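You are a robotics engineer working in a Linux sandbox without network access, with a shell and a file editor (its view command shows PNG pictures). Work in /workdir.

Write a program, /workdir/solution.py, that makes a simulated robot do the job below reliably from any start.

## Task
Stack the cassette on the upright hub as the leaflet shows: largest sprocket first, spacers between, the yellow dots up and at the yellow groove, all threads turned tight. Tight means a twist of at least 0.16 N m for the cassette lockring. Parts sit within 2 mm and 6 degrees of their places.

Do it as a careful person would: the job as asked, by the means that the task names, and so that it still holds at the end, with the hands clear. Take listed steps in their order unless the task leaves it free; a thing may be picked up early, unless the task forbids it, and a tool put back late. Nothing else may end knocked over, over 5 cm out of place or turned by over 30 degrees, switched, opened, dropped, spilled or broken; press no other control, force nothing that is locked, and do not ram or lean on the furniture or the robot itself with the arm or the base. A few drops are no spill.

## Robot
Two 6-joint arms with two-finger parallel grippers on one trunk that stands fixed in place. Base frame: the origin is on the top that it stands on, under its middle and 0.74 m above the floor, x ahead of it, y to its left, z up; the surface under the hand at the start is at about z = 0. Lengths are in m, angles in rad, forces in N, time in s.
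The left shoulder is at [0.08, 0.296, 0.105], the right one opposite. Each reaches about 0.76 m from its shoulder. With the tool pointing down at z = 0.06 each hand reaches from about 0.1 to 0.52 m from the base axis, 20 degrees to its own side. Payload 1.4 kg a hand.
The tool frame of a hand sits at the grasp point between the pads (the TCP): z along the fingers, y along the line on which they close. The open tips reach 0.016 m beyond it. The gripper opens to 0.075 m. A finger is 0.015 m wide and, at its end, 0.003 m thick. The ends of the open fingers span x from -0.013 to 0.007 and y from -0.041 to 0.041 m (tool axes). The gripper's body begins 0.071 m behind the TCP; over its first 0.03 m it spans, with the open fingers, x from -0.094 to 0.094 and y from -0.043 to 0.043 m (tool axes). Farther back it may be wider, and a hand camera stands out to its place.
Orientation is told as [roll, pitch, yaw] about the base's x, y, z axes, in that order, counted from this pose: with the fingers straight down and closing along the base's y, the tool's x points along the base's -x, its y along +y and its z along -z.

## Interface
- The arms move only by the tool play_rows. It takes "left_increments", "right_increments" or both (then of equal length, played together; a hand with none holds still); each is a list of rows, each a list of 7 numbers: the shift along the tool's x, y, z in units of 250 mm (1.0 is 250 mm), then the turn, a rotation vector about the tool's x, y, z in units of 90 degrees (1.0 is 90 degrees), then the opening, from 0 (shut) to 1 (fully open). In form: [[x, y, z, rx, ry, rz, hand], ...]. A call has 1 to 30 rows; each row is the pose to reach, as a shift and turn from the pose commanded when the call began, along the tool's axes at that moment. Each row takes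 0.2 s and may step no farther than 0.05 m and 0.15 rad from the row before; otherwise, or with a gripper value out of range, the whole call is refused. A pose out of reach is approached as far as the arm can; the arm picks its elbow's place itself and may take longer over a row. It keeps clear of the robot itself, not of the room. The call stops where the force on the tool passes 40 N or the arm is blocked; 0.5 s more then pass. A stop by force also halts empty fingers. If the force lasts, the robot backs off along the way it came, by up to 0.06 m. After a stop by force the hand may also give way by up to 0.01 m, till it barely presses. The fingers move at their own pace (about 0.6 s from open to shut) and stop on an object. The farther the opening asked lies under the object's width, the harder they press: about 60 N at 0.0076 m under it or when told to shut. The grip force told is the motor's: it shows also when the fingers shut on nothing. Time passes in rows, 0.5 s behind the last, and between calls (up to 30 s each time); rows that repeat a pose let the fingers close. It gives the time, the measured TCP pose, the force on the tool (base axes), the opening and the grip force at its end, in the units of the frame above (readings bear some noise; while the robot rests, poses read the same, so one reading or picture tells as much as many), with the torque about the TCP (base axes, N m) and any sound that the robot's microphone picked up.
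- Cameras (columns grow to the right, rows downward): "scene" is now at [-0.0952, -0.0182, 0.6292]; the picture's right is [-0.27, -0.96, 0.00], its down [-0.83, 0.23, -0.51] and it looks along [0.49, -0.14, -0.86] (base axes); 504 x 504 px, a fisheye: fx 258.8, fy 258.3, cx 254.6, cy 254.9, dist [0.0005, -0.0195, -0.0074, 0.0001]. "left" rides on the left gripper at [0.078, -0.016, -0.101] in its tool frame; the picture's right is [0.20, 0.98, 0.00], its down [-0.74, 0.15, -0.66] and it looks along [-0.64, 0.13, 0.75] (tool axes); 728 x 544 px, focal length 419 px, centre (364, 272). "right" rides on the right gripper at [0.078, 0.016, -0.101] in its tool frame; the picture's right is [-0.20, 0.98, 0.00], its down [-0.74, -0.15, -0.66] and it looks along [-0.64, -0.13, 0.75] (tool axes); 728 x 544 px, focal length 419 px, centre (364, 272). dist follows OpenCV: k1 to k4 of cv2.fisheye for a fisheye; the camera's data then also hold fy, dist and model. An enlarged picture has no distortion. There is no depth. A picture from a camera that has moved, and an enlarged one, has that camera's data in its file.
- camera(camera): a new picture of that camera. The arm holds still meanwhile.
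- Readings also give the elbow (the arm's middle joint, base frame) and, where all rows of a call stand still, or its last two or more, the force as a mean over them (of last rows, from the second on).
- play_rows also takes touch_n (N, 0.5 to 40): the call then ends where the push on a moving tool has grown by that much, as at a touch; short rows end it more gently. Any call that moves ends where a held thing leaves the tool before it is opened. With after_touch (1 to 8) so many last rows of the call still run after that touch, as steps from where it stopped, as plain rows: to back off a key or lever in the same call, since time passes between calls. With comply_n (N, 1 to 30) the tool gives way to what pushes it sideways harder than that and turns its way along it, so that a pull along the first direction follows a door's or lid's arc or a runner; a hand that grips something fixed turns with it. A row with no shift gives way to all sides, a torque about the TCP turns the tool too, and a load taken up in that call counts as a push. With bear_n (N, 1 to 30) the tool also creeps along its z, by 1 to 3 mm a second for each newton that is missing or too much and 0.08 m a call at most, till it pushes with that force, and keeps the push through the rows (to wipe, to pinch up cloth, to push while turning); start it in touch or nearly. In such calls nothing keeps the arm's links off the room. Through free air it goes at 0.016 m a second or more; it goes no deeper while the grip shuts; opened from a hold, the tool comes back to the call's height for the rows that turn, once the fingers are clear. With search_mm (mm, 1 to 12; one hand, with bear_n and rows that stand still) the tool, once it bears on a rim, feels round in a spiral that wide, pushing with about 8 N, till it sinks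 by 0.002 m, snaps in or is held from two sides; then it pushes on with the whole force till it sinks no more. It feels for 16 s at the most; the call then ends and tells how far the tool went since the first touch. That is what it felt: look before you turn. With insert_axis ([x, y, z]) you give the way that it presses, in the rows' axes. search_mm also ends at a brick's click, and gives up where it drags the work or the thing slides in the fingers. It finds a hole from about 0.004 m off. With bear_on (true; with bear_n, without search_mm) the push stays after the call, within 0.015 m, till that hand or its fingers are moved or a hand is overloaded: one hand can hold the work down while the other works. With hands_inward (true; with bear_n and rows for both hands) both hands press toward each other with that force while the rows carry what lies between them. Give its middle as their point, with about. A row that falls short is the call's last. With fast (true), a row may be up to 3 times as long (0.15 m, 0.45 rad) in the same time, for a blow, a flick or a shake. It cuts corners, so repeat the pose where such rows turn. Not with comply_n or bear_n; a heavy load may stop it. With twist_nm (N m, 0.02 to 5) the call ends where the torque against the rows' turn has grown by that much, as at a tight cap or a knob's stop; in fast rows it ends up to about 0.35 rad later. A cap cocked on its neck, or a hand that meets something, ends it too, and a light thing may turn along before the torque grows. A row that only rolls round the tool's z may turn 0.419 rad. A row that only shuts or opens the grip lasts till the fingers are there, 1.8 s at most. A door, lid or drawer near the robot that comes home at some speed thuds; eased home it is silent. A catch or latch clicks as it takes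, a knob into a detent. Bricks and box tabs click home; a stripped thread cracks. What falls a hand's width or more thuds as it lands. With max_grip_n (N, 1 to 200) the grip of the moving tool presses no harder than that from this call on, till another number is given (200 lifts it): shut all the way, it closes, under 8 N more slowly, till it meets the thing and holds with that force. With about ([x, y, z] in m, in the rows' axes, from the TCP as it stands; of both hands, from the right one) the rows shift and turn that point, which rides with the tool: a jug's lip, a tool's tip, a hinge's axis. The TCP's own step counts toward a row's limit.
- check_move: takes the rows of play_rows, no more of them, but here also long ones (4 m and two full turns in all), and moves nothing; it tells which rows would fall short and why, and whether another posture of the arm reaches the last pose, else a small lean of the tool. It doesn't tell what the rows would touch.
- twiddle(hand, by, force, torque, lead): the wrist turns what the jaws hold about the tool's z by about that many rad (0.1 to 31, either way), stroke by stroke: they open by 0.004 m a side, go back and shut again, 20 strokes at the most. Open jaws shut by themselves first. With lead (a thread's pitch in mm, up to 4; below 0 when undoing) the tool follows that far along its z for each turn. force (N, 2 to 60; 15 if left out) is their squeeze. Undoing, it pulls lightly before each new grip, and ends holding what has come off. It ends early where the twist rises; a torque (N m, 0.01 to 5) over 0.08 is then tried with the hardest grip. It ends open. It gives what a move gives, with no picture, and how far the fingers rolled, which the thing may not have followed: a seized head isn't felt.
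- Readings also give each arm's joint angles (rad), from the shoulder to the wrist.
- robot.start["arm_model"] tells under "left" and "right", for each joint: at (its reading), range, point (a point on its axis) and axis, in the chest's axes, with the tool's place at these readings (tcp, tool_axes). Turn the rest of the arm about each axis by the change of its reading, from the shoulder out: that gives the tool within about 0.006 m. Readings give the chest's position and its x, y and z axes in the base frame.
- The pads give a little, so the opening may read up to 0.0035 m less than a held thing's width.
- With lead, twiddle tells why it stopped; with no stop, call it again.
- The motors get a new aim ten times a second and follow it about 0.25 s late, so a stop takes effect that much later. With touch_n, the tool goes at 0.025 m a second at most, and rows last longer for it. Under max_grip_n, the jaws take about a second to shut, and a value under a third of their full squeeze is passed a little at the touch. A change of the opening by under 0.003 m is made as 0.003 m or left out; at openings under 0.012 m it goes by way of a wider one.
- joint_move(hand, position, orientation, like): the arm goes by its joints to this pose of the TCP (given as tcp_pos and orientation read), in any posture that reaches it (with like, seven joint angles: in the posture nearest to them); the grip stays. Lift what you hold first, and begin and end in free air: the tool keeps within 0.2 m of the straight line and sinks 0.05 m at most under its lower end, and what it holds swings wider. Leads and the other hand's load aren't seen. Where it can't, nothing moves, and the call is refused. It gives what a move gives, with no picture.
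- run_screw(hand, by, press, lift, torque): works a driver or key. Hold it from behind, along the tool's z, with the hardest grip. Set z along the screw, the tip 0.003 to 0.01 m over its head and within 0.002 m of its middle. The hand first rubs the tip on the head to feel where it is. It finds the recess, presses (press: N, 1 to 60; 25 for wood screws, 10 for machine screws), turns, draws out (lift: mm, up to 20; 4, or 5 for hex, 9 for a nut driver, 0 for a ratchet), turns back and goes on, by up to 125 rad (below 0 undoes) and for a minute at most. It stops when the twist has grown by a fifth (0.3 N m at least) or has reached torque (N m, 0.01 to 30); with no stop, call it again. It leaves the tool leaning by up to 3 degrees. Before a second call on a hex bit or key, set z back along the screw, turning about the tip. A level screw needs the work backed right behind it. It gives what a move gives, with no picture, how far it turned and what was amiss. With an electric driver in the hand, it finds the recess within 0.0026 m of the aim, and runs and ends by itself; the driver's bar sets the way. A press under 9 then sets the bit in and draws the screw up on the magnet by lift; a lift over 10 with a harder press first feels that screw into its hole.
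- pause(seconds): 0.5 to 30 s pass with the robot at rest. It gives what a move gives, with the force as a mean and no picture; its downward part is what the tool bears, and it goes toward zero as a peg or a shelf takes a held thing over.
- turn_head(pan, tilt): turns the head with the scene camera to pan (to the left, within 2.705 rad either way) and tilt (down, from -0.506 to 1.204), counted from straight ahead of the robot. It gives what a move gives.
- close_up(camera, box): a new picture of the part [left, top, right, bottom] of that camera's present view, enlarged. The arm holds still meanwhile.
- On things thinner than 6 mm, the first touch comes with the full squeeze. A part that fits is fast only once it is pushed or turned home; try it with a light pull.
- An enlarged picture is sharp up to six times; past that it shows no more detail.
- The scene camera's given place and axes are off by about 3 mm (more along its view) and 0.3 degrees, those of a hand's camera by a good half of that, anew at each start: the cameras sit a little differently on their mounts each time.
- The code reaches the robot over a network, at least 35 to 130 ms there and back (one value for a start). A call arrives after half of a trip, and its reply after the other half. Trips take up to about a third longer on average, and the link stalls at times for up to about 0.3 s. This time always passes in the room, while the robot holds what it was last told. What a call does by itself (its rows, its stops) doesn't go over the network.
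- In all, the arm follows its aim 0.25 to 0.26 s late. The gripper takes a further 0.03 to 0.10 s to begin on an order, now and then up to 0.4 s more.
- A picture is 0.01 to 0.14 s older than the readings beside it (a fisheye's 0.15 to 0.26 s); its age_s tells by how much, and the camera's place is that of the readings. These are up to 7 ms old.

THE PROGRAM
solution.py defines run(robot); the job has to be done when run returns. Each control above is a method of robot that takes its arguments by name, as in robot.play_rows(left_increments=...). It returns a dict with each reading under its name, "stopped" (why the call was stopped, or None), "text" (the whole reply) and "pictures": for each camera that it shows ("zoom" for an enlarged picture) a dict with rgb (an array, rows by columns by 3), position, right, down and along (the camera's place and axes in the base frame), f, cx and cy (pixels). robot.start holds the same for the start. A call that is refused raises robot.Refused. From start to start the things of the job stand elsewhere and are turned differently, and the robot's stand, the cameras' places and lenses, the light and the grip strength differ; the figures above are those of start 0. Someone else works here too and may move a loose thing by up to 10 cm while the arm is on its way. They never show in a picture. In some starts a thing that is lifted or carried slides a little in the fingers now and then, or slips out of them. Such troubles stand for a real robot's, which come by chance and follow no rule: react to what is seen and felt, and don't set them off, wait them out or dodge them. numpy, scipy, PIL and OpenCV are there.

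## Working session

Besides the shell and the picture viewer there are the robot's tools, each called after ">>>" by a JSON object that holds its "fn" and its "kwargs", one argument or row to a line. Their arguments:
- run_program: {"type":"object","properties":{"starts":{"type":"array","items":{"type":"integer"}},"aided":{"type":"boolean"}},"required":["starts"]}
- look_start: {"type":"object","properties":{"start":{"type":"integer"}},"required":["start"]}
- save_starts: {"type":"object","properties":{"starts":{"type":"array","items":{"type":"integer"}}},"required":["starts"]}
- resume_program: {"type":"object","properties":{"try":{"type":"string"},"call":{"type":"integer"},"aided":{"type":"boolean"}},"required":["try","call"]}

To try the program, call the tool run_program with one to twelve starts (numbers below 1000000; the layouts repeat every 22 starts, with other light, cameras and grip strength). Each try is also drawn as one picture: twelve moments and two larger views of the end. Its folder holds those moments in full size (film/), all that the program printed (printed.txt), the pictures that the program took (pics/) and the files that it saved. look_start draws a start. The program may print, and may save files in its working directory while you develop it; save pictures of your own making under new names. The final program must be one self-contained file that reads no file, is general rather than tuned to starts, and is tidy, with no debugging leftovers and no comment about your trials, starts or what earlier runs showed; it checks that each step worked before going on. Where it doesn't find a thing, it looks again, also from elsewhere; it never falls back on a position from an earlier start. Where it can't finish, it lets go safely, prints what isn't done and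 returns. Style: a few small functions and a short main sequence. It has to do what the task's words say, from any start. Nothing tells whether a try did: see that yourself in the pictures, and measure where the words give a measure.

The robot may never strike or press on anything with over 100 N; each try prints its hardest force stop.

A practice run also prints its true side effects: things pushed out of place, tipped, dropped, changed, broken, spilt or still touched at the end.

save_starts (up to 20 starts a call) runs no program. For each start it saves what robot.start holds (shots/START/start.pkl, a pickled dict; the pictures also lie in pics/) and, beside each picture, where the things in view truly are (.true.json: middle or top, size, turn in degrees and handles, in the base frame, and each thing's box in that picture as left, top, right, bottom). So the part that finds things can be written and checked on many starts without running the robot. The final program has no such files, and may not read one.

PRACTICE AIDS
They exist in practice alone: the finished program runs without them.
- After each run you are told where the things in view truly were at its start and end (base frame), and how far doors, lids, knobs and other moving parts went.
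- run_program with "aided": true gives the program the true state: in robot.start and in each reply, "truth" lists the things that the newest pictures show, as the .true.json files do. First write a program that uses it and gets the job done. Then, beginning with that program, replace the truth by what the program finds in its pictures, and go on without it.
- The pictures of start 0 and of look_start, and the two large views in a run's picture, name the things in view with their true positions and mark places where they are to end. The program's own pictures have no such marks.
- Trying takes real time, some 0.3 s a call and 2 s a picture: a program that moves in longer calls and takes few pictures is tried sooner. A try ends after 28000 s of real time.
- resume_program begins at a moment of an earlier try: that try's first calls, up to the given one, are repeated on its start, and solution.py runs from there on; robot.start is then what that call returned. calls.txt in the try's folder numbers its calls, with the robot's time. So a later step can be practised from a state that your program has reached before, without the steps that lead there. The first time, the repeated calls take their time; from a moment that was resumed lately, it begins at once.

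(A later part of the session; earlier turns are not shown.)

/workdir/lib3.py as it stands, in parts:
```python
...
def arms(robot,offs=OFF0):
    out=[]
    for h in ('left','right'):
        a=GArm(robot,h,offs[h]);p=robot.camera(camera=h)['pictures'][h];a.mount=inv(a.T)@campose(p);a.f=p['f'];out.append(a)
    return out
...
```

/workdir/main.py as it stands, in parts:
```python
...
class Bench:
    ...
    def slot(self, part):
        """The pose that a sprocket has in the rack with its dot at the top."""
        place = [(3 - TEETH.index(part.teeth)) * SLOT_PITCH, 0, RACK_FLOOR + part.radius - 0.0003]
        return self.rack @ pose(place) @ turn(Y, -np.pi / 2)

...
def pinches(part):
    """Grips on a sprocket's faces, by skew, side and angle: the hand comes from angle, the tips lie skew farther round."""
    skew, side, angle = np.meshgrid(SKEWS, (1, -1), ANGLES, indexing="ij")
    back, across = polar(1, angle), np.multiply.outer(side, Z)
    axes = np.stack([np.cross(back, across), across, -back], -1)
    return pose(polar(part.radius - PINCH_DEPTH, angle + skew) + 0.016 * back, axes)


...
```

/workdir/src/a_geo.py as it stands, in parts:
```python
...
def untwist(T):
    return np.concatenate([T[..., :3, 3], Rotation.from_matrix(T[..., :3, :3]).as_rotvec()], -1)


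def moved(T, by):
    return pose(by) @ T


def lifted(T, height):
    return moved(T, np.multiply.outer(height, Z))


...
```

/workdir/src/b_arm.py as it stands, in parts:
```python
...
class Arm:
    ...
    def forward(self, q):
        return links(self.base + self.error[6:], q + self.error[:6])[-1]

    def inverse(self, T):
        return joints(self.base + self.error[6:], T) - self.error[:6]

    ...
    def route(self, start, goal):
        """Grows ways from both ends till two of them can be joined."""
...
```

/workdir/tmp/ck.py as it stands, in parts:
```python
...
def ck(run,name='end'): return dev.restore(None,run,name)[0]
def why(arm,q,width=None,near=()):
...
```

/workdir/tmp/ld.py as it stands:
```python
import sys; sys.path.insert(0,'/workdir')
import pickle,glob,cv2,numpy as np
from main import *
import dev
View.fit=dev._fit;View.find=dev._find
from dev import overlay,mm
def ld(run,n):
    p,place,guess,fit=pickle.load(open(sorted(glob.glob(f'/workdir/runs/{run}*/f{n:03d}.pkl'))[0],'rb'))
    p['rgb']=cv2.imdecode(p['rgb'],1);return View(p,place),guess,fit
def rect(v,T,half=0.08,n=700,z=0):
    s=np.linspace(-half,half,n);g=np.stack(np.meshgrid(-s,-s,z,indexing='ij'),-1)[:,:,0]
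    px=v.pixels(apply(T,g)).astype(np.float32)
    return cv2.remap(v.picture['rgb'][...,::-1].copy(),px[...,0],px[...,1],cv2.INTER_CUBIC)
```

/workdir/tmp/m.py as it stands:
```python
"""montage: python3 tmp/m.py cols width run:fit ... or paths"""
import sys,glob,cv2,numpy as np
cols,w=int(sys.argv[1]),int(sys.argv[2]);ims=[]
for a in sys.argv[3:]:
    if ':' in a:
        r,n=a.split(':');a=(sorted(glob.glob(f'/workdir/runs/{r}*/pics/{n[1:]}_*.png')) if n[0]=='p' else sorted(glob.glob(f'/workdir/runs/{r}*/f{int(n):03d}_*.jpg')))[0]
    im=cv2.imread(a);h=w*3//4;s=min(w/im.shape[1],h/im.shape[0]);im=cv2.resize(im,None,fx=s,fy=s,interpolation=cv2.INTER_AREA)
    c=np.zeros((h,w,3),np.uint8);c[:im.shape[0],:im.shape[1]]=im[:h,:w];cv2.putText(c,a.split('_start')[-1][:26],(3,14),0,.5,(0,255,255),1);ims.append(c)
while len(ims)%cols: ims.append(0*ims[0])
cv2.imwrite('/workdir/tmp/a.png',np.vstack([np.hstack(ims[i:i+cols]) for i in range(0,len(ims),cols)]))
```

>>> {"fn": "run_program", "kwargs": {
  "starts": [324,331,321,312,310,254],
  "aided": true
}}

```text
start 324: the program ran to its end; ended at 698 s after 343 calls; force stops 0; side effects: none; picture: runs/067_start324/film.png
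truly, at the start (base frame, m): thirty six tooth sprocket middle [0.382, -0.173, 0.086], turned 102.0 degrees; thirty two tooth sprocket middle [0.345, -0.181, 0.078], turned 102.0 degrees; twenty eight tooth sprocket middle [0.307, -0.189, 0.07], turned 102.0 degrees; twenty four tooth sprocket middle [0.27, -0.197, 0.062], turned 102.0 degrees; twenty one tooth sprocket middle [0.232, -0.206, 0.056], turned 102.0 degrees; eighteen tooth sprocket middle [0.195, -0.214, 0.05], turned 102.0 degrees; sixteen tooth sprocket middle [0.158, -0.222, 0.046], turned 102.0 degrees; fourteen tooth sprocket middle [0.129, -0.539, 0.025], turned -115.0 degrees; twelve tooth sprocket middle [0.091, -0.621, 0.025], turned -115.0 degrees; eleven tooth sprocket middle [0.055, -0.698, 0.026], turned -115.0 degrees; cassette lockring middle [0.02, -0.775, 0.025], turned -115.0 degrees; pedal leaflet middle [0.549, 0.275, 0.133], turned -90.0 degrees; sprocket board middle [0.269, -0.197, 0.014], turned -78.0 degrees; red pedal body middle [0.375, 0.525, 0.06], turned -90.0 degrees; left pedal board middle [0.28, 0.525, 0.021], turned -90.0 degrees; red pedal body middle [0.375, 0.025, 0.06], turned -90.0 degrees
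truly, at the end (base frame, m): thirty six tooth sprocket middle [0.381, -0.175, 0.087], turned 102.0 degrees; thirty two tooth sprocket middle [0.346, -0.181, 0.078], turned 102.0 degrees; twenty eight tooth sprocket middle [0.308, -0.189, 0.07], turned 102.0 degrees; twenty four tooth sprocket middle [0.271, -0.197, 0.062], turned 102.0 degrees; twenty one tooth sprocket middle [0.232, -0.207, 0.057], turned 102.0 degrees; eighteen tooth sprocket middle [0.195, -0.215, 0.051], turned 102.0 degrees; sixteen tooth sprocket middle [0.158, -0.223, 0.047], turned 102.0 degrees; sprocket spacer middle [0.163, -0.66, 0.027], turned -115.0 degrees; fourteen tooth sprocket middle [0.129, -0.539, 0.025], turned -115.0 degrees; sprocket spacer middle [0.133, -0.726, 0.027], turned -115.0 degrees; twelve tooth sprocket middle [0.091, -0.621, 0.025], turned -115.0 degrees; eleven tooth sprocket middle [0.055, -0.698, 0.026], turned -115.0 degrees; cassette lockring middle [0.02, -0.775, 0.025], turned -115.0 degrees; sprocket board middle [0.269, -0.198, 0.014], turned -78.0 degrees; red pedal body middle [0.375, 0.025, 0.06], turned -90.0 degrees; bronze sleeve middle [0.3, 0.025, 0.053], turned -90.0 degrees

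start 331: the program ran to its end; ended at 643 s after 341 calls; force stops 0; side effects: none; picture: runs/067_start331/film.png
truly, at the start (base frame, m): thirty six tooth sprocket middle [0.319, -0.04, 0.086], turned 94.0 degrees; thirty two tooth sprocket middle [0.281, -0.043, 0.078], turned 94.0 degrees; twenty eight tooth sprocket middle [0.243, -0.046, 0.07], turned 94.0 degrees; sprocket spacer middle [0.35, -0.448, 0.027], turned -81.0 degrees; twenty four tooth sprocket middle [0.204, -0.049, 0.062], turned 94.0 degrees; twenty one tooth sprocket middle [0.166, -0.052, 0.056], turned 94.0 degrees; sprocket spacer middle [0.372, -0.59, 0.027], turned -81.0 degrees; eighteen tooth sprocket middle [0.128, -0.055, 0.05], turned 94.0 degrees; sixteen tooth sprocket middle [0.09, -0.058, 0.046], turned 94.0 degrees; sprocket spacer middle [0.276, -0.423, 0.027], turned -81.0 degrees; fourteen tooth sprocket middle [0.18, -0.34, 0.025], turned -81.0 degrees; sprocket spacer middle [0.286, -0.494, 0.027], turned -81.0 degrees; sprocket spacer middle [0.297, -0.565, 0.027], turned -81.0 degrees; eleven tooth sprocket middle [0.206, -0.513, 0.026], turned -81.0 degrees; cassette lockring middle [0.219, -0.597, 0.025], turned -81.0 degrees; red pedal body middle [0.425, 0.275, 0.06], turned -90.0 degrees
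truly, at the end (base frame, m): thirty six tooth sprocket middle [0.317, -0.037, 0.087], turned 94.0 degrees; sprocket spacer middle [0.329, -0.306, 0.027], turned -81.0 degrees; thirty two tooth sprocket middle [0.281, -0.042, 0.078], turned 95.0 degrees; twenty eight tooth sprocket middle [0.243, -0.045, 0.07], turned 95.0 degrees; twenty four tooth sprocket middle [0.205, -0.048, 0.062], turned 95.0 degrees; twenty one tooth sprocket middle [0.166, -0.052, 0.057], turned 95.0 degrees; eighteen tooth sprocket middle [0.128, -0.056, 0.051], turned 95.0 degrees; sprocket spacer middle [0.265, -0.351, 0.027], turned -81.0 degrees; sixteen tooth sprocket middle [0.09, -0.059, 0.047], turned 95.0 degrees; sprocket spacer middle [0.276, -0.423, 0.027], turned -81.0 degrees; fourteen tooth sprocket middle [0.18, -0.34, 0.025], turned -81.0 degrees; twelve tooth sprocket middle [0.194, -0.429, 0.025], turned -81.0 degrees; eleven tooth sprocket middle [0.206, -0.513, 0.026], turned -81.0 degrees; cassette lockring middle [0.219, -0.597, 0.025], turned -81.0 degrees; sprocket board middle [0.203, -0.048, 0.014], turned -85.0 degrees; dust cap middle [0.285, 0.245, 0.022], turned -90.0 degrees

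start 321: the program ran to its end; ended at 643 s after 341 calls; force stops 0; side effects: none; picture: runs/067_start321/film.png
truly, at the start (base frame, m): thirty six tooth sprocket middle [0.468, 0.111, 0.086], turned 71.0 degrees; thirty two tooth sprocket middle [0.432, 0.123, 0.078], turned 71.0 degrees; sprocket spacer middle [0.342, -0.309, 0.027], turned -79.0 degrees; twenty eight tooth sprocket middle [0.396, 0.136, 0.07], turned 71.0 degrees; sprocket spacer middle [0.355, -0.38, 0.027], turned -79.0 degrees; twenty four tooth sprocket middle [0.36, 0.149, 0.062], turned 71.0 degrees; sprocket spacer middle [0.369, -0.45, 0.027], turned -79.0 degrees; twenty one tooth sprocket middle [0.323, 0.162, 0.056], turned 71.0 degrees; sprocket spacer middle [0.383, -0.521, 0.027], turned -79.0 degrees; eighteen tooth sprocket middle [0.287, 0.174, 0.05], turned 71.0 degrees; sprocket spacer middle [0.266, -0.287, 0.027], turned -79.0 degrees; sixteen tooth sprocket middle [0.251, 0.187, 0.046], turned 71.0 degrees; sprocket spacer middle [0.28, -0.358, 0.027], turned -79.0 degrees; fourteen tooth sprocket middle [0.181, -0.279, 0.025], turned -79.0 degrees; sprocket spacer middle [0.294, -0.428, 0.027], turned -79.0 degrees; twelve tooth sprocket middle [0.198, -0.368, 0.025], turned -79.0 degrees
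truly, at the end (base frame, m): thirty six tooth sprocket middle [0.467, 0.108, 0.087], turned 71.0 degrees; thirty two tooth sprocket middle [0.433, 0.122, 0.078], turned 71.0 degrees; twenty eight tooth sprocket middle [0.397, 0.135, 0.07], turned 71.0 degrees; twenty four tooth sprocket middle [0.361, 0.148, 0.062], turned 71.0 degrees; twenty one tooth sprocket middle [0.323, 0.161, 0.056], turned 71.0 degrees; eighteen tooth sprocket middle [0.287, 0.173, 0.051], turned 71.0 degrees; sixteen tooth sprocket middle [0.251, 0.186, 0.047], turned 71.0 degrees; fourteen tooth sprocket middle [0.181, -0.279, 0.025], turned -79.0 degrees; cassette lockring middle [0.231, -0.534, 0.025], turned -79.0 degrees; sprocket board middle [0.359, 0.148, 0.014], turned -109.0 degrees; amber reflector middle [0.35, 0.323, 0.039], turned -90.0 degrees; red pedal body middle [0.425, 0.375, 0.06], turned -90.0 degrees; cassette leaflet middle [0.592, -0.302, 0.133], turned -85.0 degrees; bronze sleeve middle [0.35, 0.375, 0.053], turned -90.0 degrees; dust cap middle [0.285, 0.345, 0.022], turned -90.0 degrees; small pedal bearing middle [0.225, 0.319, 0.023], turned -90.0 degrees

start 312: the program ran to its end; ended at 632 s after 341 calls; force stops 0; side effects: none; picture: runs/067_start312/film.png
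truly, at the start (base frame, m): thirty six tooth sprocket middle [0.39, -0.043, 0.086], turned 59.0 degrees; sprocket spacer middle [0.343, -0.355, 0.027], turned -92.0 degrees; thirty two tooth sprocket middle [0.357, -0.023, 0.078], turned 59.0 degrees; sprocket spacer middle [0.34, -0.427, 0.027], turned -92.0 degrees; twenty eight tooth sprocket middle [0.324, -0.003, 0.07], turned 59.0 degrees; sprocket spacer middle [0.337, -0.499, 0.027], turned -92.0 degrees; twenty four tooth sprocket middle [0.291, 0.016, 0.062], turned 59.0 degrees; sprocket spacer middle [0.334, -0.571, 0.027], turned -92.0 degrees; twenty one tooth sprocket middle [0.258, 0.036, 0.056], turned 59.0 degrees; sprocket spacer middle [0.332, -0.643, 0.027], turned -92.0 degrees; eighteen tooth sprocket middle [0.225, 0.056, 0.05], turned 59.0 degrees; sprocket spacer middle [0.272, -0.388, 0.027], turned -92.0 degrees; sixteen tooth sprocket middle [0.193, 0.075, 0.046], turned 59.0 degrees; sprocket spacer middle [0.269, -0.46, 0.027], turned -92.0 degrees; fourteen tooth sprocket middle [0.191, -0.361, 0.025], turned -92.0 degrees; sprocket spacer middle [0.266, -0.532, 0.027], turned -92.0 degrees
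truly, at the end (base frame, m): thirty six tooth sprocket middle [0.385, -0.043, 0.087], turned 58.0 degrees; thirty two tooth sprocket middle [0.357, -0.024, 0.078], turned 59.0 degrees; twenty eight tooth sprocket middle [0.325, -0.004, 0.07], turned 59.0 degrees; twenty four tooth sprocket middle [0.292, 0.016, 0.062], turned 59.0 degrees; twenty one tooth sprocket middle [0.257, 0.034, 0.057], turned 59.0 degrees; eighteen tooth sprocket middle [0.225, 0.055, 0.051], turned 59.0 degrees; sixteen tooth sprocket middle [0.193, 0.075, 0.047], turned 59.0 degrees; twelve tooth sprocket middle [0.187, -0.451, 0.025], turned -92.0 degrees; eleven tooth sprocket middle [0.184, -0.536, 0.026], turned -92.0 degrees; cassette lockring middle [0.18, -0.621, 0.025], turned -92.0 degrees; sprocket board middle [0.291, 0.017, 0.014], turned -121.0 degrees; amber reflector middle [0.35, 0.223, 0.039], turned -90.0 degrees; red pedal body middle [0.425, 0.275, 0.06], turned -90.0 degrees; bronze sleeve middle [0.35, 0.275, 0.053], turned -90.0 degrees; dust cap middle [0.285, 0.245, 0.022], turned -90.0 degrees; cassette leaflet middle [0.576, -0.242, 0.133], turned -88.0 degrees

start 310: the program ran to its end; ended at 555 s after 300 calls; force stops 0; side effects: none; picture: runs/067_start310/film.png
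truly, at the start (base frame, m): thirty six tooth sprocket middle [0.444, 0.132, 0.086], turned 73.0 degrees; sprocket spacer middle [0.383, -0.167, 0.027], turned -100.0 degrees; thirty two tooth sprocket middle [0.407, 0.143, 0.078], turned 73.0 degrees; sprocket spacer middle [0.371, -0.238, 0.027], turned -100.0 degrees; twenty eight tooth sprocket middle [0.371, 0.154, 0.07], turned 73.0 degrees; sprocket spacer middle [0.359, -0.309, 0.027], turned -100.0 degrees; twenty four tooth sprocket middle [0.334, 0.165, 0.062], turned 73.0 degrees; sprocket spacer middle [0.346, -0.38, 0.027], turned -100.0 degrees; twenty one tooth sprocket middle [0.297, 0.177, 0.056], turned 73.0 degrees; sprocket spacer middle [0.334, -0.451, 0.027], turned -100.0 degrees; eighteen tooth sprocket middle [0.261, 0.188, 0.05], turned 73.0 degrees; sixteen tooth sprocket middle [0.224, 0.199, 0.046], turned 73.0 degrees; sprocket spacer middle [0.296, -0.261, 0.027], turned -100.0 degrees; fourteen tooth sprocket middle [0.232, -0.153, 0.025], turned -100.0 degrees; sprocket spacer middle [0.284, -0.332, 0.027], turned -100.0 degrees; twelve tooth sprocket middle [0.216, -0.241, 0.025], turned -100.0 degrees
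truly, at the end (base frame, m): thirty six tooth sprocket middle [0.357, 0.283, 0.008], turned -3.0 degrees; sprocket spacer middle [0.383, -0.167, 0.027], turned -100.0 degrees; thirty two tooth sprocket middle [0.404, 0.144, 0.078], turned 73.0 degrees; sprocket spacer middle [0.371, -0.238, 0.027], turned -100.0 degrees; twenty eight tooth sprocket middle [0.368, 0.155, 0.07], turned 73.0 degrees; twenty four tooth sprocket middle [0.335, 0.165, 0.062], turned 73.0 degrees; twenty one tooth sprocket middle [0.295, 0.177, 0.056], turned 73.0 degrees; eighteen tooth sprocket middle [0.26, 0.188, 0.051], turned 73.0 degrees; sixteen tooth sprocket middle [0.224, 0.199, 0.046], turned 73.0 degrees; fourteen tooth sprocket middle [0.232, -0.153, 0.025], turned -100.0 degrees; twelve tooth sprocket middle [0.216, -0.241, 0.025], turned -100.0 degrees; eleven tooth sprocket middle [0.202, -0.325, 0.026], turned -100.0 degrees; cassette lockring middle [0.187, -0.409, 0.025], turned -100.0 degrees; sprocket board middle [0.333, 0.166, 0.014], turned -107.0 degrees; bronze sleeve middle [0.35, 0.475, 0.053], turned -90.0 degrees; right pedal board middle [0.33, 0.475, 0.021], turned -90.0 degrees

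start 254: the program ran to its end; ended at 654 s after 340 calls; force stops 0; side effects: none; picture: runs/067_start254/film.png
truly, at the start (base frame, m): thirty six tooth sprocket middle [0.316, 0.075, 0.086], turned 64.0 degrees; sprocket spacer middle [0.416, -0.262, 0.027], turned -109.0 degrees; thirty two tooth sprocket middle [0.282, 0.092, 0.078], turned 64.0 degrees; sprocket spacer middle [0.392, -0.33, 0.027], turned -109.0 degrees; twenty eight tooth sprocket middle [0.247, 0.109, 0.07], turned 64.0 degrees; sprocket spacer middle [0.368, -0.398, 0.027], turned -109.0 degrees; twenty four tooth sprocket middle [0.213, 0.125, 0.062], turned 64.0 degrees; sprocket spacer middle [0.344, -0.466, 0.027], turned -109.0 degrees; twenty one tooth sprocket middle [0.178, 0.142, 0.056], turned 64.0 degrees; eighteen tooth sprocket middle [0.144, 0.159, 0.05], turned 64.0 degrees; sprocket spacer middle [0.338, -0.273, 0.027], turned -109.0 degrees; sixteen tooth sprocket middle [0.11, 0.176, 0.046], turned 64.0 degrees; sprocket spacer middle [0.314, -0.341, 0.027], turned -109.0 degrees; fourteen tooth sprocket middle [0.269, -0.223, 0.025], turned -109.0 degrees; sprocket spacer middle [0.29, -0.409, 0.027], turned -109.0 degrees; twelve tooth sprocket middle [0.239, -0.308, 0.025], turned -109.0 degrees
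truly, at the end (base frame, m): thirty six tooth sprocket middle [0.312, 0.074, 0.087], turned 64.0 degrees; thirty two tooth sprocket middle [0.283, 0.091, 0.078], turned 64.0 degrees; twenty eight tooth sprocket middle [0.248, 0.108, 0.07], turned 64.0 degrees; twenty four tooth sprocket middle [0.214, 0.125, 0.062], turned 64.0 degrees; twenty one tooth sprocket middle [0.178, 0.141, 0.057], turned 64.0 degrees; eighteen tooth sprocket middle [0.144, 0.158, 0.051], turned 64.0 degrees; sixteen tooth sprocket middle [0.11, 0.175, 0.047], turned 64.0 degrees; fourteen tooth sprocket middle [0.269, -0.223, 0.025], turned -109.0 degrees; twelve tooth sprocket middle [0.239, -0.308, 0.025], turned -109.0 degrees; eleven tooth sprocket middle [0.211, -0.388, 0.026], turned -109.0 degrees; cassette lockring middle [0.183, -0.468, 0.025], turned -109.0 degrees; sprocket board middle [0.212, 0.125, 0.014], turned -116.0 degrees; amber reflector middle [0.35, 0.323, 0.039], turned -90.0 degrees; dust cap middle [0.285, 0.345, 0.022], turned -90.0 degrees; bronze sleeve middle [0.35, 0.375, 0.053], turned -90.0 degrees; small pedal bearing middle [0.225, 0.319, 0.023], turned -90.0 degrees
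```

```bash
cd /workdir; cat > tmp/creep.py <<'E'
import glob,sys,numpy as np
np.set_printoptions(precision=1,suppress=True,linewidth=200)
D=np.array([[float(x) for x in l.split('RES')[1].split()] for r in glob.glob(f'/workdir/runs/{sys.argv[1]}_*') for l in open(r+'/log.txt') if 'RES' in l])
print(len(D),'depth force skew tip side w0 w1 g up down out')
down=D[:,9]
def show(name,key):
    for v in np.unique(key):
        s=down[key==v];print(name,v,'n',len(s),'mean',s.mean().round(1),'>2:',(s>2).sum(),'>5:',(s>5).sum(),'w',D[key==v,5].mean().round(2))
show('depth',D[:,0]);show('force',D[:,1]);show('skew',np.round(abs(D[:,2])/30-.1)*30);show('lead',np.sign(D[:,2]*D[:,4]));show('w',np.round(D[:,5]/.4)*.4)
print(D[down>3])
E
python3 tmp/creep.py 067
```

```text
174 depth force skew tip side w0 w1 g up down out
depth 10.0 n 43 mean 1.4 >2: 4 >5: 4 w 1.05
depth 14.0 n 40 mean 1.5 >2: 4 >5: 4 w 1.08
depth 18.0 n 40 mean 4.5 >2: 7 >5: 7 w 1.04
depth 22.0 n 51 mean 1.9 >2: 6 >5: 6 w 0.96
force 20.0 n 58 mean 2.1 >2: 8 >5: 8 w 1.1
force 35.0 n 58 mean 1.3 >2: 5 >5: 5 w 1.08
force 200.0 n 58 mean 3.4 >2: 8 >5: 8 w 0.91
skew 0.0 n 15 mean 0.7 >2: 0 >5: 0 w 1.13
skew 30.0 n 48 mean 0.4 >2: 0 >5: 0 w 1.16
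skew 60.0 n 69 mean 0.7 >2: 4 >5: 4 w 1.13
skew 90.0 n 42 mean 7.6 >2: 17 >5: 17 w 0.68
lead -1.0 n 81 mean 0.8 >2: 4 >5: 4 w 1.14
lead 0.0 n 3 mean 1.3 >2: 0 >5: 0 w 1.07
lead 1.0 n 90 mean 3.7 >2: 17 >5: 17 w 0.93
w 0.0 n 16 mean 18.8 >2: 16 >5: 16 w 0.01
w 0.4 n 4 mean 3.6 >2: 1 >5: 1 w 0.6
w 0.8 n 50 mean 0.9 >2: 3 >5: 3 w 0.9
w 1.2000000000000002 n 89 mean 0.4 >2: 1 >5: 1 w 1.22
w 1.6 n 15 mean 0.1 >2: 0 >5: 0 w 1.51
[[ 18.   20.   60.   50.   -1.    1.2   1.2  20.8  14.5  13.5   6.6]
 [ 18.  200.  -60.  -65.    1.    0.8   1.2  50.2  13.6  11.5   4.6]
 [ 18.  200.   60.   90.   -1.    0.9   0.9  59.9  10.6   5.5  -0.9]
 [ 18.  200.  -90.  -65.   -1.    0.    0.   38.4  15.3 109.9 117.7]
 [ 10.   20.  -90.  -65.   -1.    0.    0.    1.6  13.   10.2   3.4]
 [ 14.   20.  -90.  -70.   -1.    0.    0.    9.9  12.9  11.3   3.6]
 [ 22.   35.  -90.  -70.   -1.    0.    0.    0.   12.9  10.6   3.8]
 [ 22.  200.  -90.  -70.   -1.    0.    0.   40.4  13.3  11.2   4. ]
 [ 22.   20.   90.   90.    1.    0.    0.   10.3  15.7  15.5   0.1]
 [ 14.  200.   90.   90.    1.    0.    0.   40.6  14.8  12.3   0.7]
 [ 22.   35.   90.   90.    1.    0.1   0.1   0.1  15.7  15.6   0.4]
 [ 10.   20.   90.   85.    1.    0.    0.    8.1  13.5  13.1   0.9]
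 [ 10.  200.   90.   85.    1.    0.    0.   41.1  14.8  14.    1.6]
 [ 22.   35.   90.   85.    1.    0.    0.    0.   16.6  16.2   2.1]
 [ 18.   20.  -90.  -65.   -1.    0.    0.    8.6  14.8  11.4   4.5]
 [ 18.  200.  -90.  -65.   -1.    0.    0.   41.   13.3   9.2   4.3]
 [ 22.   35.  -90.  -65.   -1.    0.    0.   40.9  15.3  10.7   4.5]
 [ 10.   35.  -90.  -80.   -1.    0.6   0.6   0.   12.1  12.4   3.2]
 [ 14.  200.  -90.  -80.   -1.    0.    0.   41.2  12.   12.8   2.3]
 [ 14.   20.  -90.  -80.   -1.    0.    0.    9.4  16.   16.    3.2]
 [ 18.   20.  -60.  -65.    1.    0.7   1.5  52.   13.3  12.7   3.7]]
```

```bash
cd /workdir && ls runs/063_start324 | head -8; ls runs/063_start324/film | head -20; ls runs/063_start324/pics | sed -n '30,60p' | tr '\n' ' '; python3 - <<'E'
import sys; sys.path.insert(0,'/workdir/tmp')
from ck import *
b=ck('063_start324','2');arm=b.arms[1];part=b.parts[2]
b.racked.remove(part)
b.rack=moved(b.rack,np.array([.3366,-.171,.0736])-b.slot(part)[:3,3])
grip=pinches(part)[13,0,24];arm.part=part;arm.hold=grip
T=lifted(b.slot(part),0.021)@grip;print(T[:3,3]);G=lifted(b.hub,HIGH_HOVER)@grip
arm.opening=0.001;arm.reply=dict(arm.reply,right_gripper_width=0.001)
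for k in range(4):
    way=arm.route(arm.inverse(T),arm.inverse(G));print(len(way),[np.degrees(q).round() for q in way])
    n=0
    for a,c in zip(way,way[1:]):
        fine=arm.forward(np.linspace(a,c,101));steps=untwist(inv(fine[:-1])@fine[1:]);rows=int(np.maximum(norm(steps[:,:3],axis=1)/.046,norm(steps[:,3:],axis=1)/.14).max()*100)+1
        for q in np.linspace(a,c,rows+1)[1:]:
            n+=1
            if k==0 and n%2==0: P=arm.forward(q)@inv(grip);print(n,(P[:3,3]*1000).round(),P[:3,2].round(2),why(arm,q))
E
```

```text
calls.txt
ck_0.pkl
ck_1.pkl
ck_2.pkl
ck_end.pkl
f001.pkl
f001___init__.jpg
f002.pkl
00_0s.png
01_31s.png
02_56s.png
03_88s.png
04_121s.png
05_154s.png
06_188s.png
07_241s.png
08_300s.png
09_350s.png
10_423s.png
11_489s.png
058_zoom.png 060_zoom.json 060_zoom.png 061_zoom.json 061_zoom.png 083_zoom.json 083_zoom.png 085_zoom.json 085_zoom.png 093_zoom.json 093_zoom.png 113_zoom.json 113_zoom.png 117_zoom.json 117_zoom.png 128_zoom.json 128_zoom.png 129_zoom.json 129_zoom.png 130_zoom.json 130_zoom.png 131_zoom.json 131_zoom.png 132_zoom.json 132_zoom.png 134_zoom.json 134_zoom.png 135_zoom.json 135_zoom.png 136_zoom.json 136_zoom.png [ 0.33 -0.12  0.12]
4 [array([ 35.,   9.,  94.,  71.,   8., -68.]), array([  8., -14., 106.,  22.,  23., -41.]), array([-64., -24., 141., -18.,  69.,  46.]), array([-90., -23., 161., -50.,  79.,  89.])]
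2 [ 364. -172.  104.] [-0.99 -0.02 -0.14] (11.5, [('load/rack', 11.5), ('load/room', 34.7), ('load/the 28 tooth sprocket', 45.7), ('fing/the 28 tooth sprocket', 60.0)])
4 [ 393. -176.  121.] [-0.95  0.16 -0.25] (32.4, [('load/rack', 32.4), ('load/room', 54.0), ('upper/the 16 tooth sprocket', 61.0), ('load/the 28 tooth sprocket', 66.5)])
6 [ 421. -186.  147.] [-0.88  0.34 -0.34] (66.9, [('upper/the 16 tooth sprocket', 61.4), ('load/rack', 66.9), ('upper/room', 68.0), ('upper/rack', 69.7)])
8 [ 446. -200.  180.] [-0.78  0.49 -0.39] (107.5, [('upper/the 16 tooth sprocket', 62.0), ('upper/room', 68.0), ('upper/rack', 69.7), ('upper/the 18 tooth sprocket', 93.3)])
10 [ 465. -219.  219.] [-0.66  0.61 -0.43] (120.1, [('upper/the 16 tooth sprocket', 62.8), ('upper/room', 68.0), ('upper/rack', 69.7), ('upper/the 18 tooth sprocket', 93.8)])
12 [ 460. -253.  205.] [-0.58  0.78 -0.24] (88.9, [('upper/the 16 tooth sprocket', 64.6), ('upper/room', 68.0), ('upper/rack', 70.0), ('cam/hub', 88.9)])
14 [ 451. -285.  196.] [-0.47  0.88 -0.04] (64.4, [('cam/hub', 64.4), ('upper/the 16 tooth sprocket', 66.8), ('upper/room', 68.0), ('upper/rack', 70.8)])
16 [ 438. -313.  191.] [-0.35  0.92  0.16] (47.8, [('cam/hub', 47.8), ('upper/room', 68.0), ('load/clutter', 68.8), ('upper/the 16 tooth sprocket', 69.4)])
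18 [ 420. -339.  189.] [-0.24  0.91  0.35] (41.1, [('cam/hub', 41.1), ('cam/flange', 59.8), ('load/clutter', 61.6), ('load/hub', 64.3)])
20 [ 398. -362.  191.] [-0.14  0.84  0.52] (29.1, [('cam/hub', 29.1), ('load/hub', 45.7), ('cam/flange', 54.4), ('load/clutter', 57.9)])
22 [ 373. -381.  195.] [-0.06  0.74  0.67] (28.2, [('cam/hub', 28.2), ('load/hub', 36.6), ('hand/hub', 54.3), ('load/clutter', 56.3)])
24 [ 345. -396.  200.] [-0.01  0.61  0.8 ] (35.2, [('load/hub', 35.2), ('cam/hub', 40.1), ('hand/hub', 44.7), ('play', 49.8)])
26 [ 316. -411.  202.] [0.03 0.43 0.9 ] (28.9, [('load/hub', 28.9), ('play', 36.5), ('fing/hub', 42.5), ('hand/hub', 43.5)])
28 [ 287. -423.  202.] [0.03 0.22 0.98] (25.9, [('play', 25.9), ('load/hub', 27.6), ('hand/hub', 42.5), ('fing/hub', 44.1)])
30 [ 258. -428.  202.] [ 0. -0.  1.] (15.3, [('play', 15.3), ('load/hub', 30.0), ('hand/hub', 39.9), ('fing/hub', 43.8)])
4 [array([ 35.,   9.,  94.,  71.,   8., -68.]), array([ 22.,  -4.,  99.,  45.,  24., -44.]), array([-79., -37., 152., -23.,  72.,  50.]), array([-90., -23., 161., -50.,  79.,  89.])]
4 [array([ 35.,   9.,  94.,  71.,   8., -68.]), array([ 24., -12., 102.,  57.,   4., -55.]), array([-67., -31., 151., -29.,  70.,  63.]), array([-90., -23., 161., -50.,  79.,  89.])]
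4 [array([ 35.,   9.,  94.,  71.,   8., -68.]), array([  8., -27.,  84.,  27.,  29., -14.]), array([-34., -32., 124., -25.,  48.,  40.]), array([-90., -23., 161., -50.,  79.,  89.])]
```

```bash
cd /workdir
grep -n "" runs/063_start317/log.txt | sed -n '/CHECKPOINT 18/,$p' | cut -d: -f2- | cut -c1-170 | grep -v " f... find_loose\|find_hub " | head -24; echo; tail -12 runs/063_start323/log.txt | cut -c1-220; grep -B6 -A3 "held up" runs/063_start326/log.txt | cut -c1-220
```

```text
[570 1296s 1649r] CHECKPOINT 18 call 570
[570 1296s 1649r] plan the 11 tooth sprocket left lean 30 head 123 turn 0 0.1
[573 1307s 1657r] f099 spot_flat share 0.52 off [10.3 -0.6  5.9] [ 1.6 -0.   1.2] at [ 197.5 -240.6   30.6]
[573 1307s 1657r] f100 spot_flat share 0.67 off [-1.2  1.7 -1. ] [-0.2 -0.4  0.4] at [ 198.7 -242.3   29.7]
[577 1312s 1661r]   ?? trouble ('the fingers have missed the 11 tooth sprocket',) ['grip_edges', 'fetch_flat']
[605 1335s 1700r] loose None
[605 1335s 1700r] plan the 11 tooth sprocket left lean 30 head 123 turn 0 0.0
[608 1354s 1707r] f119 spot_flat share 0.28 off [ 1.5 15.8 -4.1] [-0.8 -0.4  5.1] at [ 201.5 -252.2   20.9]
[608 1354s 1707r]   ?? trouble ('the 11 tooth sprocket is not seen in its place',) ['spot_flat', 'grip_edges', 'fetch_flat']
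[635 1371s 1743r] loose None
[635 1371s 1743r] plan the 11 tooth sprocket left lean 30 head 123 turn 0 0.1
[638 1390s 1750r] f138 spot_flat share 0.23 off [ 5.2 14.4  0.3] [-1.9 -0.3  0.7] at [ 197.8 -250.7   25.3]
[638 1390s 1750r]   ?? trouble ('the 11 tooth sprocket is not seen in its place',) ['spot_flat', 'grip_edges', 'fetch_flat']
[665 1409s 1785r] loose None
[665 1409s 1785r] plan the 11 tooth sprocket left lean 30 head 123 turn 0 0.1
[668 1427s 1793r] f157 spot_flat share 0.27 off [ 4.4 14.9  0. ] [-2.6  0.6  2.2] at [ 198.6 -251.2   25. ]
[668 1427s 1793r]   ?? trouble ('the 11 tooth sprocket is not seen in its place',) ['spot_flat', 'grip_edges', 'fetch_flat']
[672 1432s 1795r]   !! ['right hand out of reach, approached as far as the arm can: row 3 (row 3: joint 4 at its end (1 is at the shoulder); short by 0.009 m and 0.0 rad)
[696 1445s 1826r] loose None
[696 1445s 1826r] plan the 11 tooth sprocket left lean 30 head 123 turn 0 0.1
[699 1464s 1833r] f176 spot_flat share 0.29 off [ 6.1 14.8  0.8] [-3.   1.  -0.8] at [ 197.  -251.1   25.8]
[699 1464s 1833r]   ?? trouble ('the 11 tooth sprocket is not seen in its place',) ['spot_flat', 'grip_edges', 'fetch_flat']
[699 1464s 1833r] TROUBLE the 11 tooth sprocket is not seen in its place ['stack', 'fetch', 'fetch_flat', 'grip_edges', 'spot_flat']
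[699 1464s 1833r] CHECKPOINT end call 699

[274 631s 667r] f053 find_hub_again share 0.44 off [-0.2  1.1 -0.7] [-0.2 -1.1  1.1] at [257.3 -31.9 161.3]
[276 634s 671r] f054 seen_pinch share 0.22 off [-7.8 10.8  6.9] [ 1.2 -2.3  0.1] at [264.6 -41.3 190.4]
[277 634s 674r] f055 seen_pinch share 0.56 off [ 0.6  9.7 -1.2] [-0.9  1.4  4.5] at [256.3 -40.4 182.2]
[277 634s 674r] grip change [ 0.6  9.8 -1.1] [ -1.1   1.3 -10.5]
[282 643s 683r]   wiggle 1 part [-0.3 -0.7 -2. ] [ 0.4  0.  -0.4] aim [ 0.6  0.4 -1. ] [ 0.6 -0.  -0.2] F [0.1, 1.1, 0.2] w 1.0
[283 645s 687r]   wiggle 1 part [-0.5 -0.9 -8.7] [-0.2  0.1 -0.2] aim [ 0.6  0.5 -6. ] [ 0.6 -0.  -0.2] F [-1.0, 2.0, -0.1] w 1.0
[284 648s 690r]   wiggle 1 part [ -0.6  -1.1 -16. ] [-0.2  0.  -0.1] aim [  0.6   0.6 -12.6] [ 0.6 -0.  -0.2] F [0.1, 0.3, -4.1] w 1.0
[285 650s 695r]   wiggle 1 part [  0.4  -1.  -20.3] [ 0.6  0.1 -0.4] aim [  0.6   0.6 -19.9] [ 0.6 -0.  -0.2] F [0.3, 1.2, 1.2] w 1.0
[285 650s 695r] slip_on -> -20.3 depth -20.0
[287 653s 707r]   !! ["left hand out of reach, approached as far as the arm can: row 6 (row 6: the arm would meet the robot's body; short by 0.007 m and 0.0 rad)"]
[288 654s 709r]   ?? trouble ('the left arm was held up',) ['follow', 'move', 'put_on_pinched', 'put_on']
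[293 671s 725r] f056 find_hub_again share 0.61 off [-1.1  1.5 -1.3] [-0.  -0.8  1.3] at [258.1 -32.3 160.7]
[513 1099s 1215r] STACKED spacer 7 [-0.1 -0.2 -0.5] [0.1 0.3 0. ]
[513 1099s 1215r] CHECKPOINT 14 call 513
[513 1099s 1215r] plan the 14 tooth sprocket right lean 15 head -167 turn 0 0.1
[515 1104s 1218r] f098 spot_flat share 0.64 off [ 0.4 -2.4 -0.6] [-0.1 -0.3 -0.4] at [ 167.3 -361.9   24.3]
[515 1104s 1218r] f099 spot_flat share 0.64 off [-0. -0.  0.] [ 0.1 -0.2 -0.1] at [ 167.3 -361.8   24.3]
[516 1106s 1219r]   !! ["right hand out of reach, approached as far as the arm can: row 5 (row 5: the arm would meet the robot's body; short by 0.004 m and 0.0 rad)"]
[517 1107s 1220r]   ?? trouble ('the right arm was held up',) ['follow', 'grip_edges', 'fetch_flat']
[527 1123s 1230r] f100 find_loose share 0.35 off [-0.5 -1.5 -0. ] [3.3 0.  1.7] at [ 185.6 -506.5    4. ]
[528 1123s 1231r] f101 find_loose share 0.28 off [-1.3 -1.7 -0.2] [2.9 2.2 1.7] at [ 185.8 -506.8    3.8]
[529 1123s 1232r] f102 find_loose share 0.3 off [-0.1 -0.3  0.6] [-1.3 -2.4  1.3] at [ 128.  -340.3    4.6]
```

```bash
cd /workdir && python3 tmp/m.py 2 700 063_start317:99 063_start317:119 063_start323:54 063_start323:55; grep -n "" runs/063_start323/log.txt | sed -n '/CHECKPOINT 6/,/f053/p' | cut -d: -f2- | cut -c1-170
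```

```text
[251 576s 600r] CHECKPOINT 6 call 251
[251 576s 600r] plan 24 left from 5 tip -40 side -1 turn 70 rolled 0.0 0.4
[253 583s 607r] f049 <genexpr> share 0.61 off [-4.4 -1.7 -6. ] [-1.1  1.8 -0. ] at [238.3 125.8  61.6]
[253 583s 607r] f050 <genexpr> share 0.61 off [-4.4 -1.7 -6. ] [-1.1  1.8 -0. ] at [238.3 125.8  61.7]
[253 583s 607r] plan 24 left from -5 tip -5 side -1 turn 70 rolled -0.0 0.3
[257 592s 615r] pinch left P [241.  122.  113.9] lag [ 0. -0.  0.] [-0. -0.  0.] F [-0.6, -1.0, 0.3] w 1.0 58.3
[258 593s 616r] pinch_racked left P [238.2 121.1 114.3] lag [0.3 0.1 0.3] [-0.1  0.   0.1] F [-1.3, 1.5, 0.5] w 1.0 58.3
[261 599s 626r] roll_in_slot left P [213.  193.7  92.7] lag [-1.   0.9 -2.2] [0.3 0.2 0.1] F [-0.1, -2.9, -0.8] w 19.8 0.0
[261 599s 626r] plan 24 left from 50 tip 65 side -1 turn 0 rolled 70.0 0.4
[263 605s 633r] f051 <genexpr> share 0.68 off [0.8 0.8 2. ] [-1.2 -0.2  2.9] at [236.  126.2  61.1]
[263 605s 634r] f052 <genexpr> share 0.68 off [0.8 0.8 2. ] [-1.2 -0.2  2.9] at [236.  126.2  61.2]
[263 605s 634r] plan 24 left from 50 tip 95 side -1 turn 0 rolled 72.9 0.5
[268 616s 643r] pinch left P [220.9 172.3  68.5] lag [ 0. -0. -0.] [0. 0. 0.] F [-0.6, -0.5, 0.1] w 1.0 57.9
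[269 616s 645r] pinch_racked left P [222.4 172.2  68.4] lag [ 0.2 -0.5 -0.1] [ 0.  -0.2 -0.1] F [-0.9, 0.1, -0.1] w 1.0 58.0
[271 619s 649r] lift_from_slot left P [221.8 173.1  89.2] lag [-1.4  1.6 -4.1] [0.5 0.3 0.3] F [0.0, -0.5, -0.9] w 1.0 57.6
[274 631s 667r] f053 find_hub_again share 0.44 off [-0.2  1.1 -0.7] [-0.2 -1.1  1.1] at [257.3 -31.9 161.3]
```

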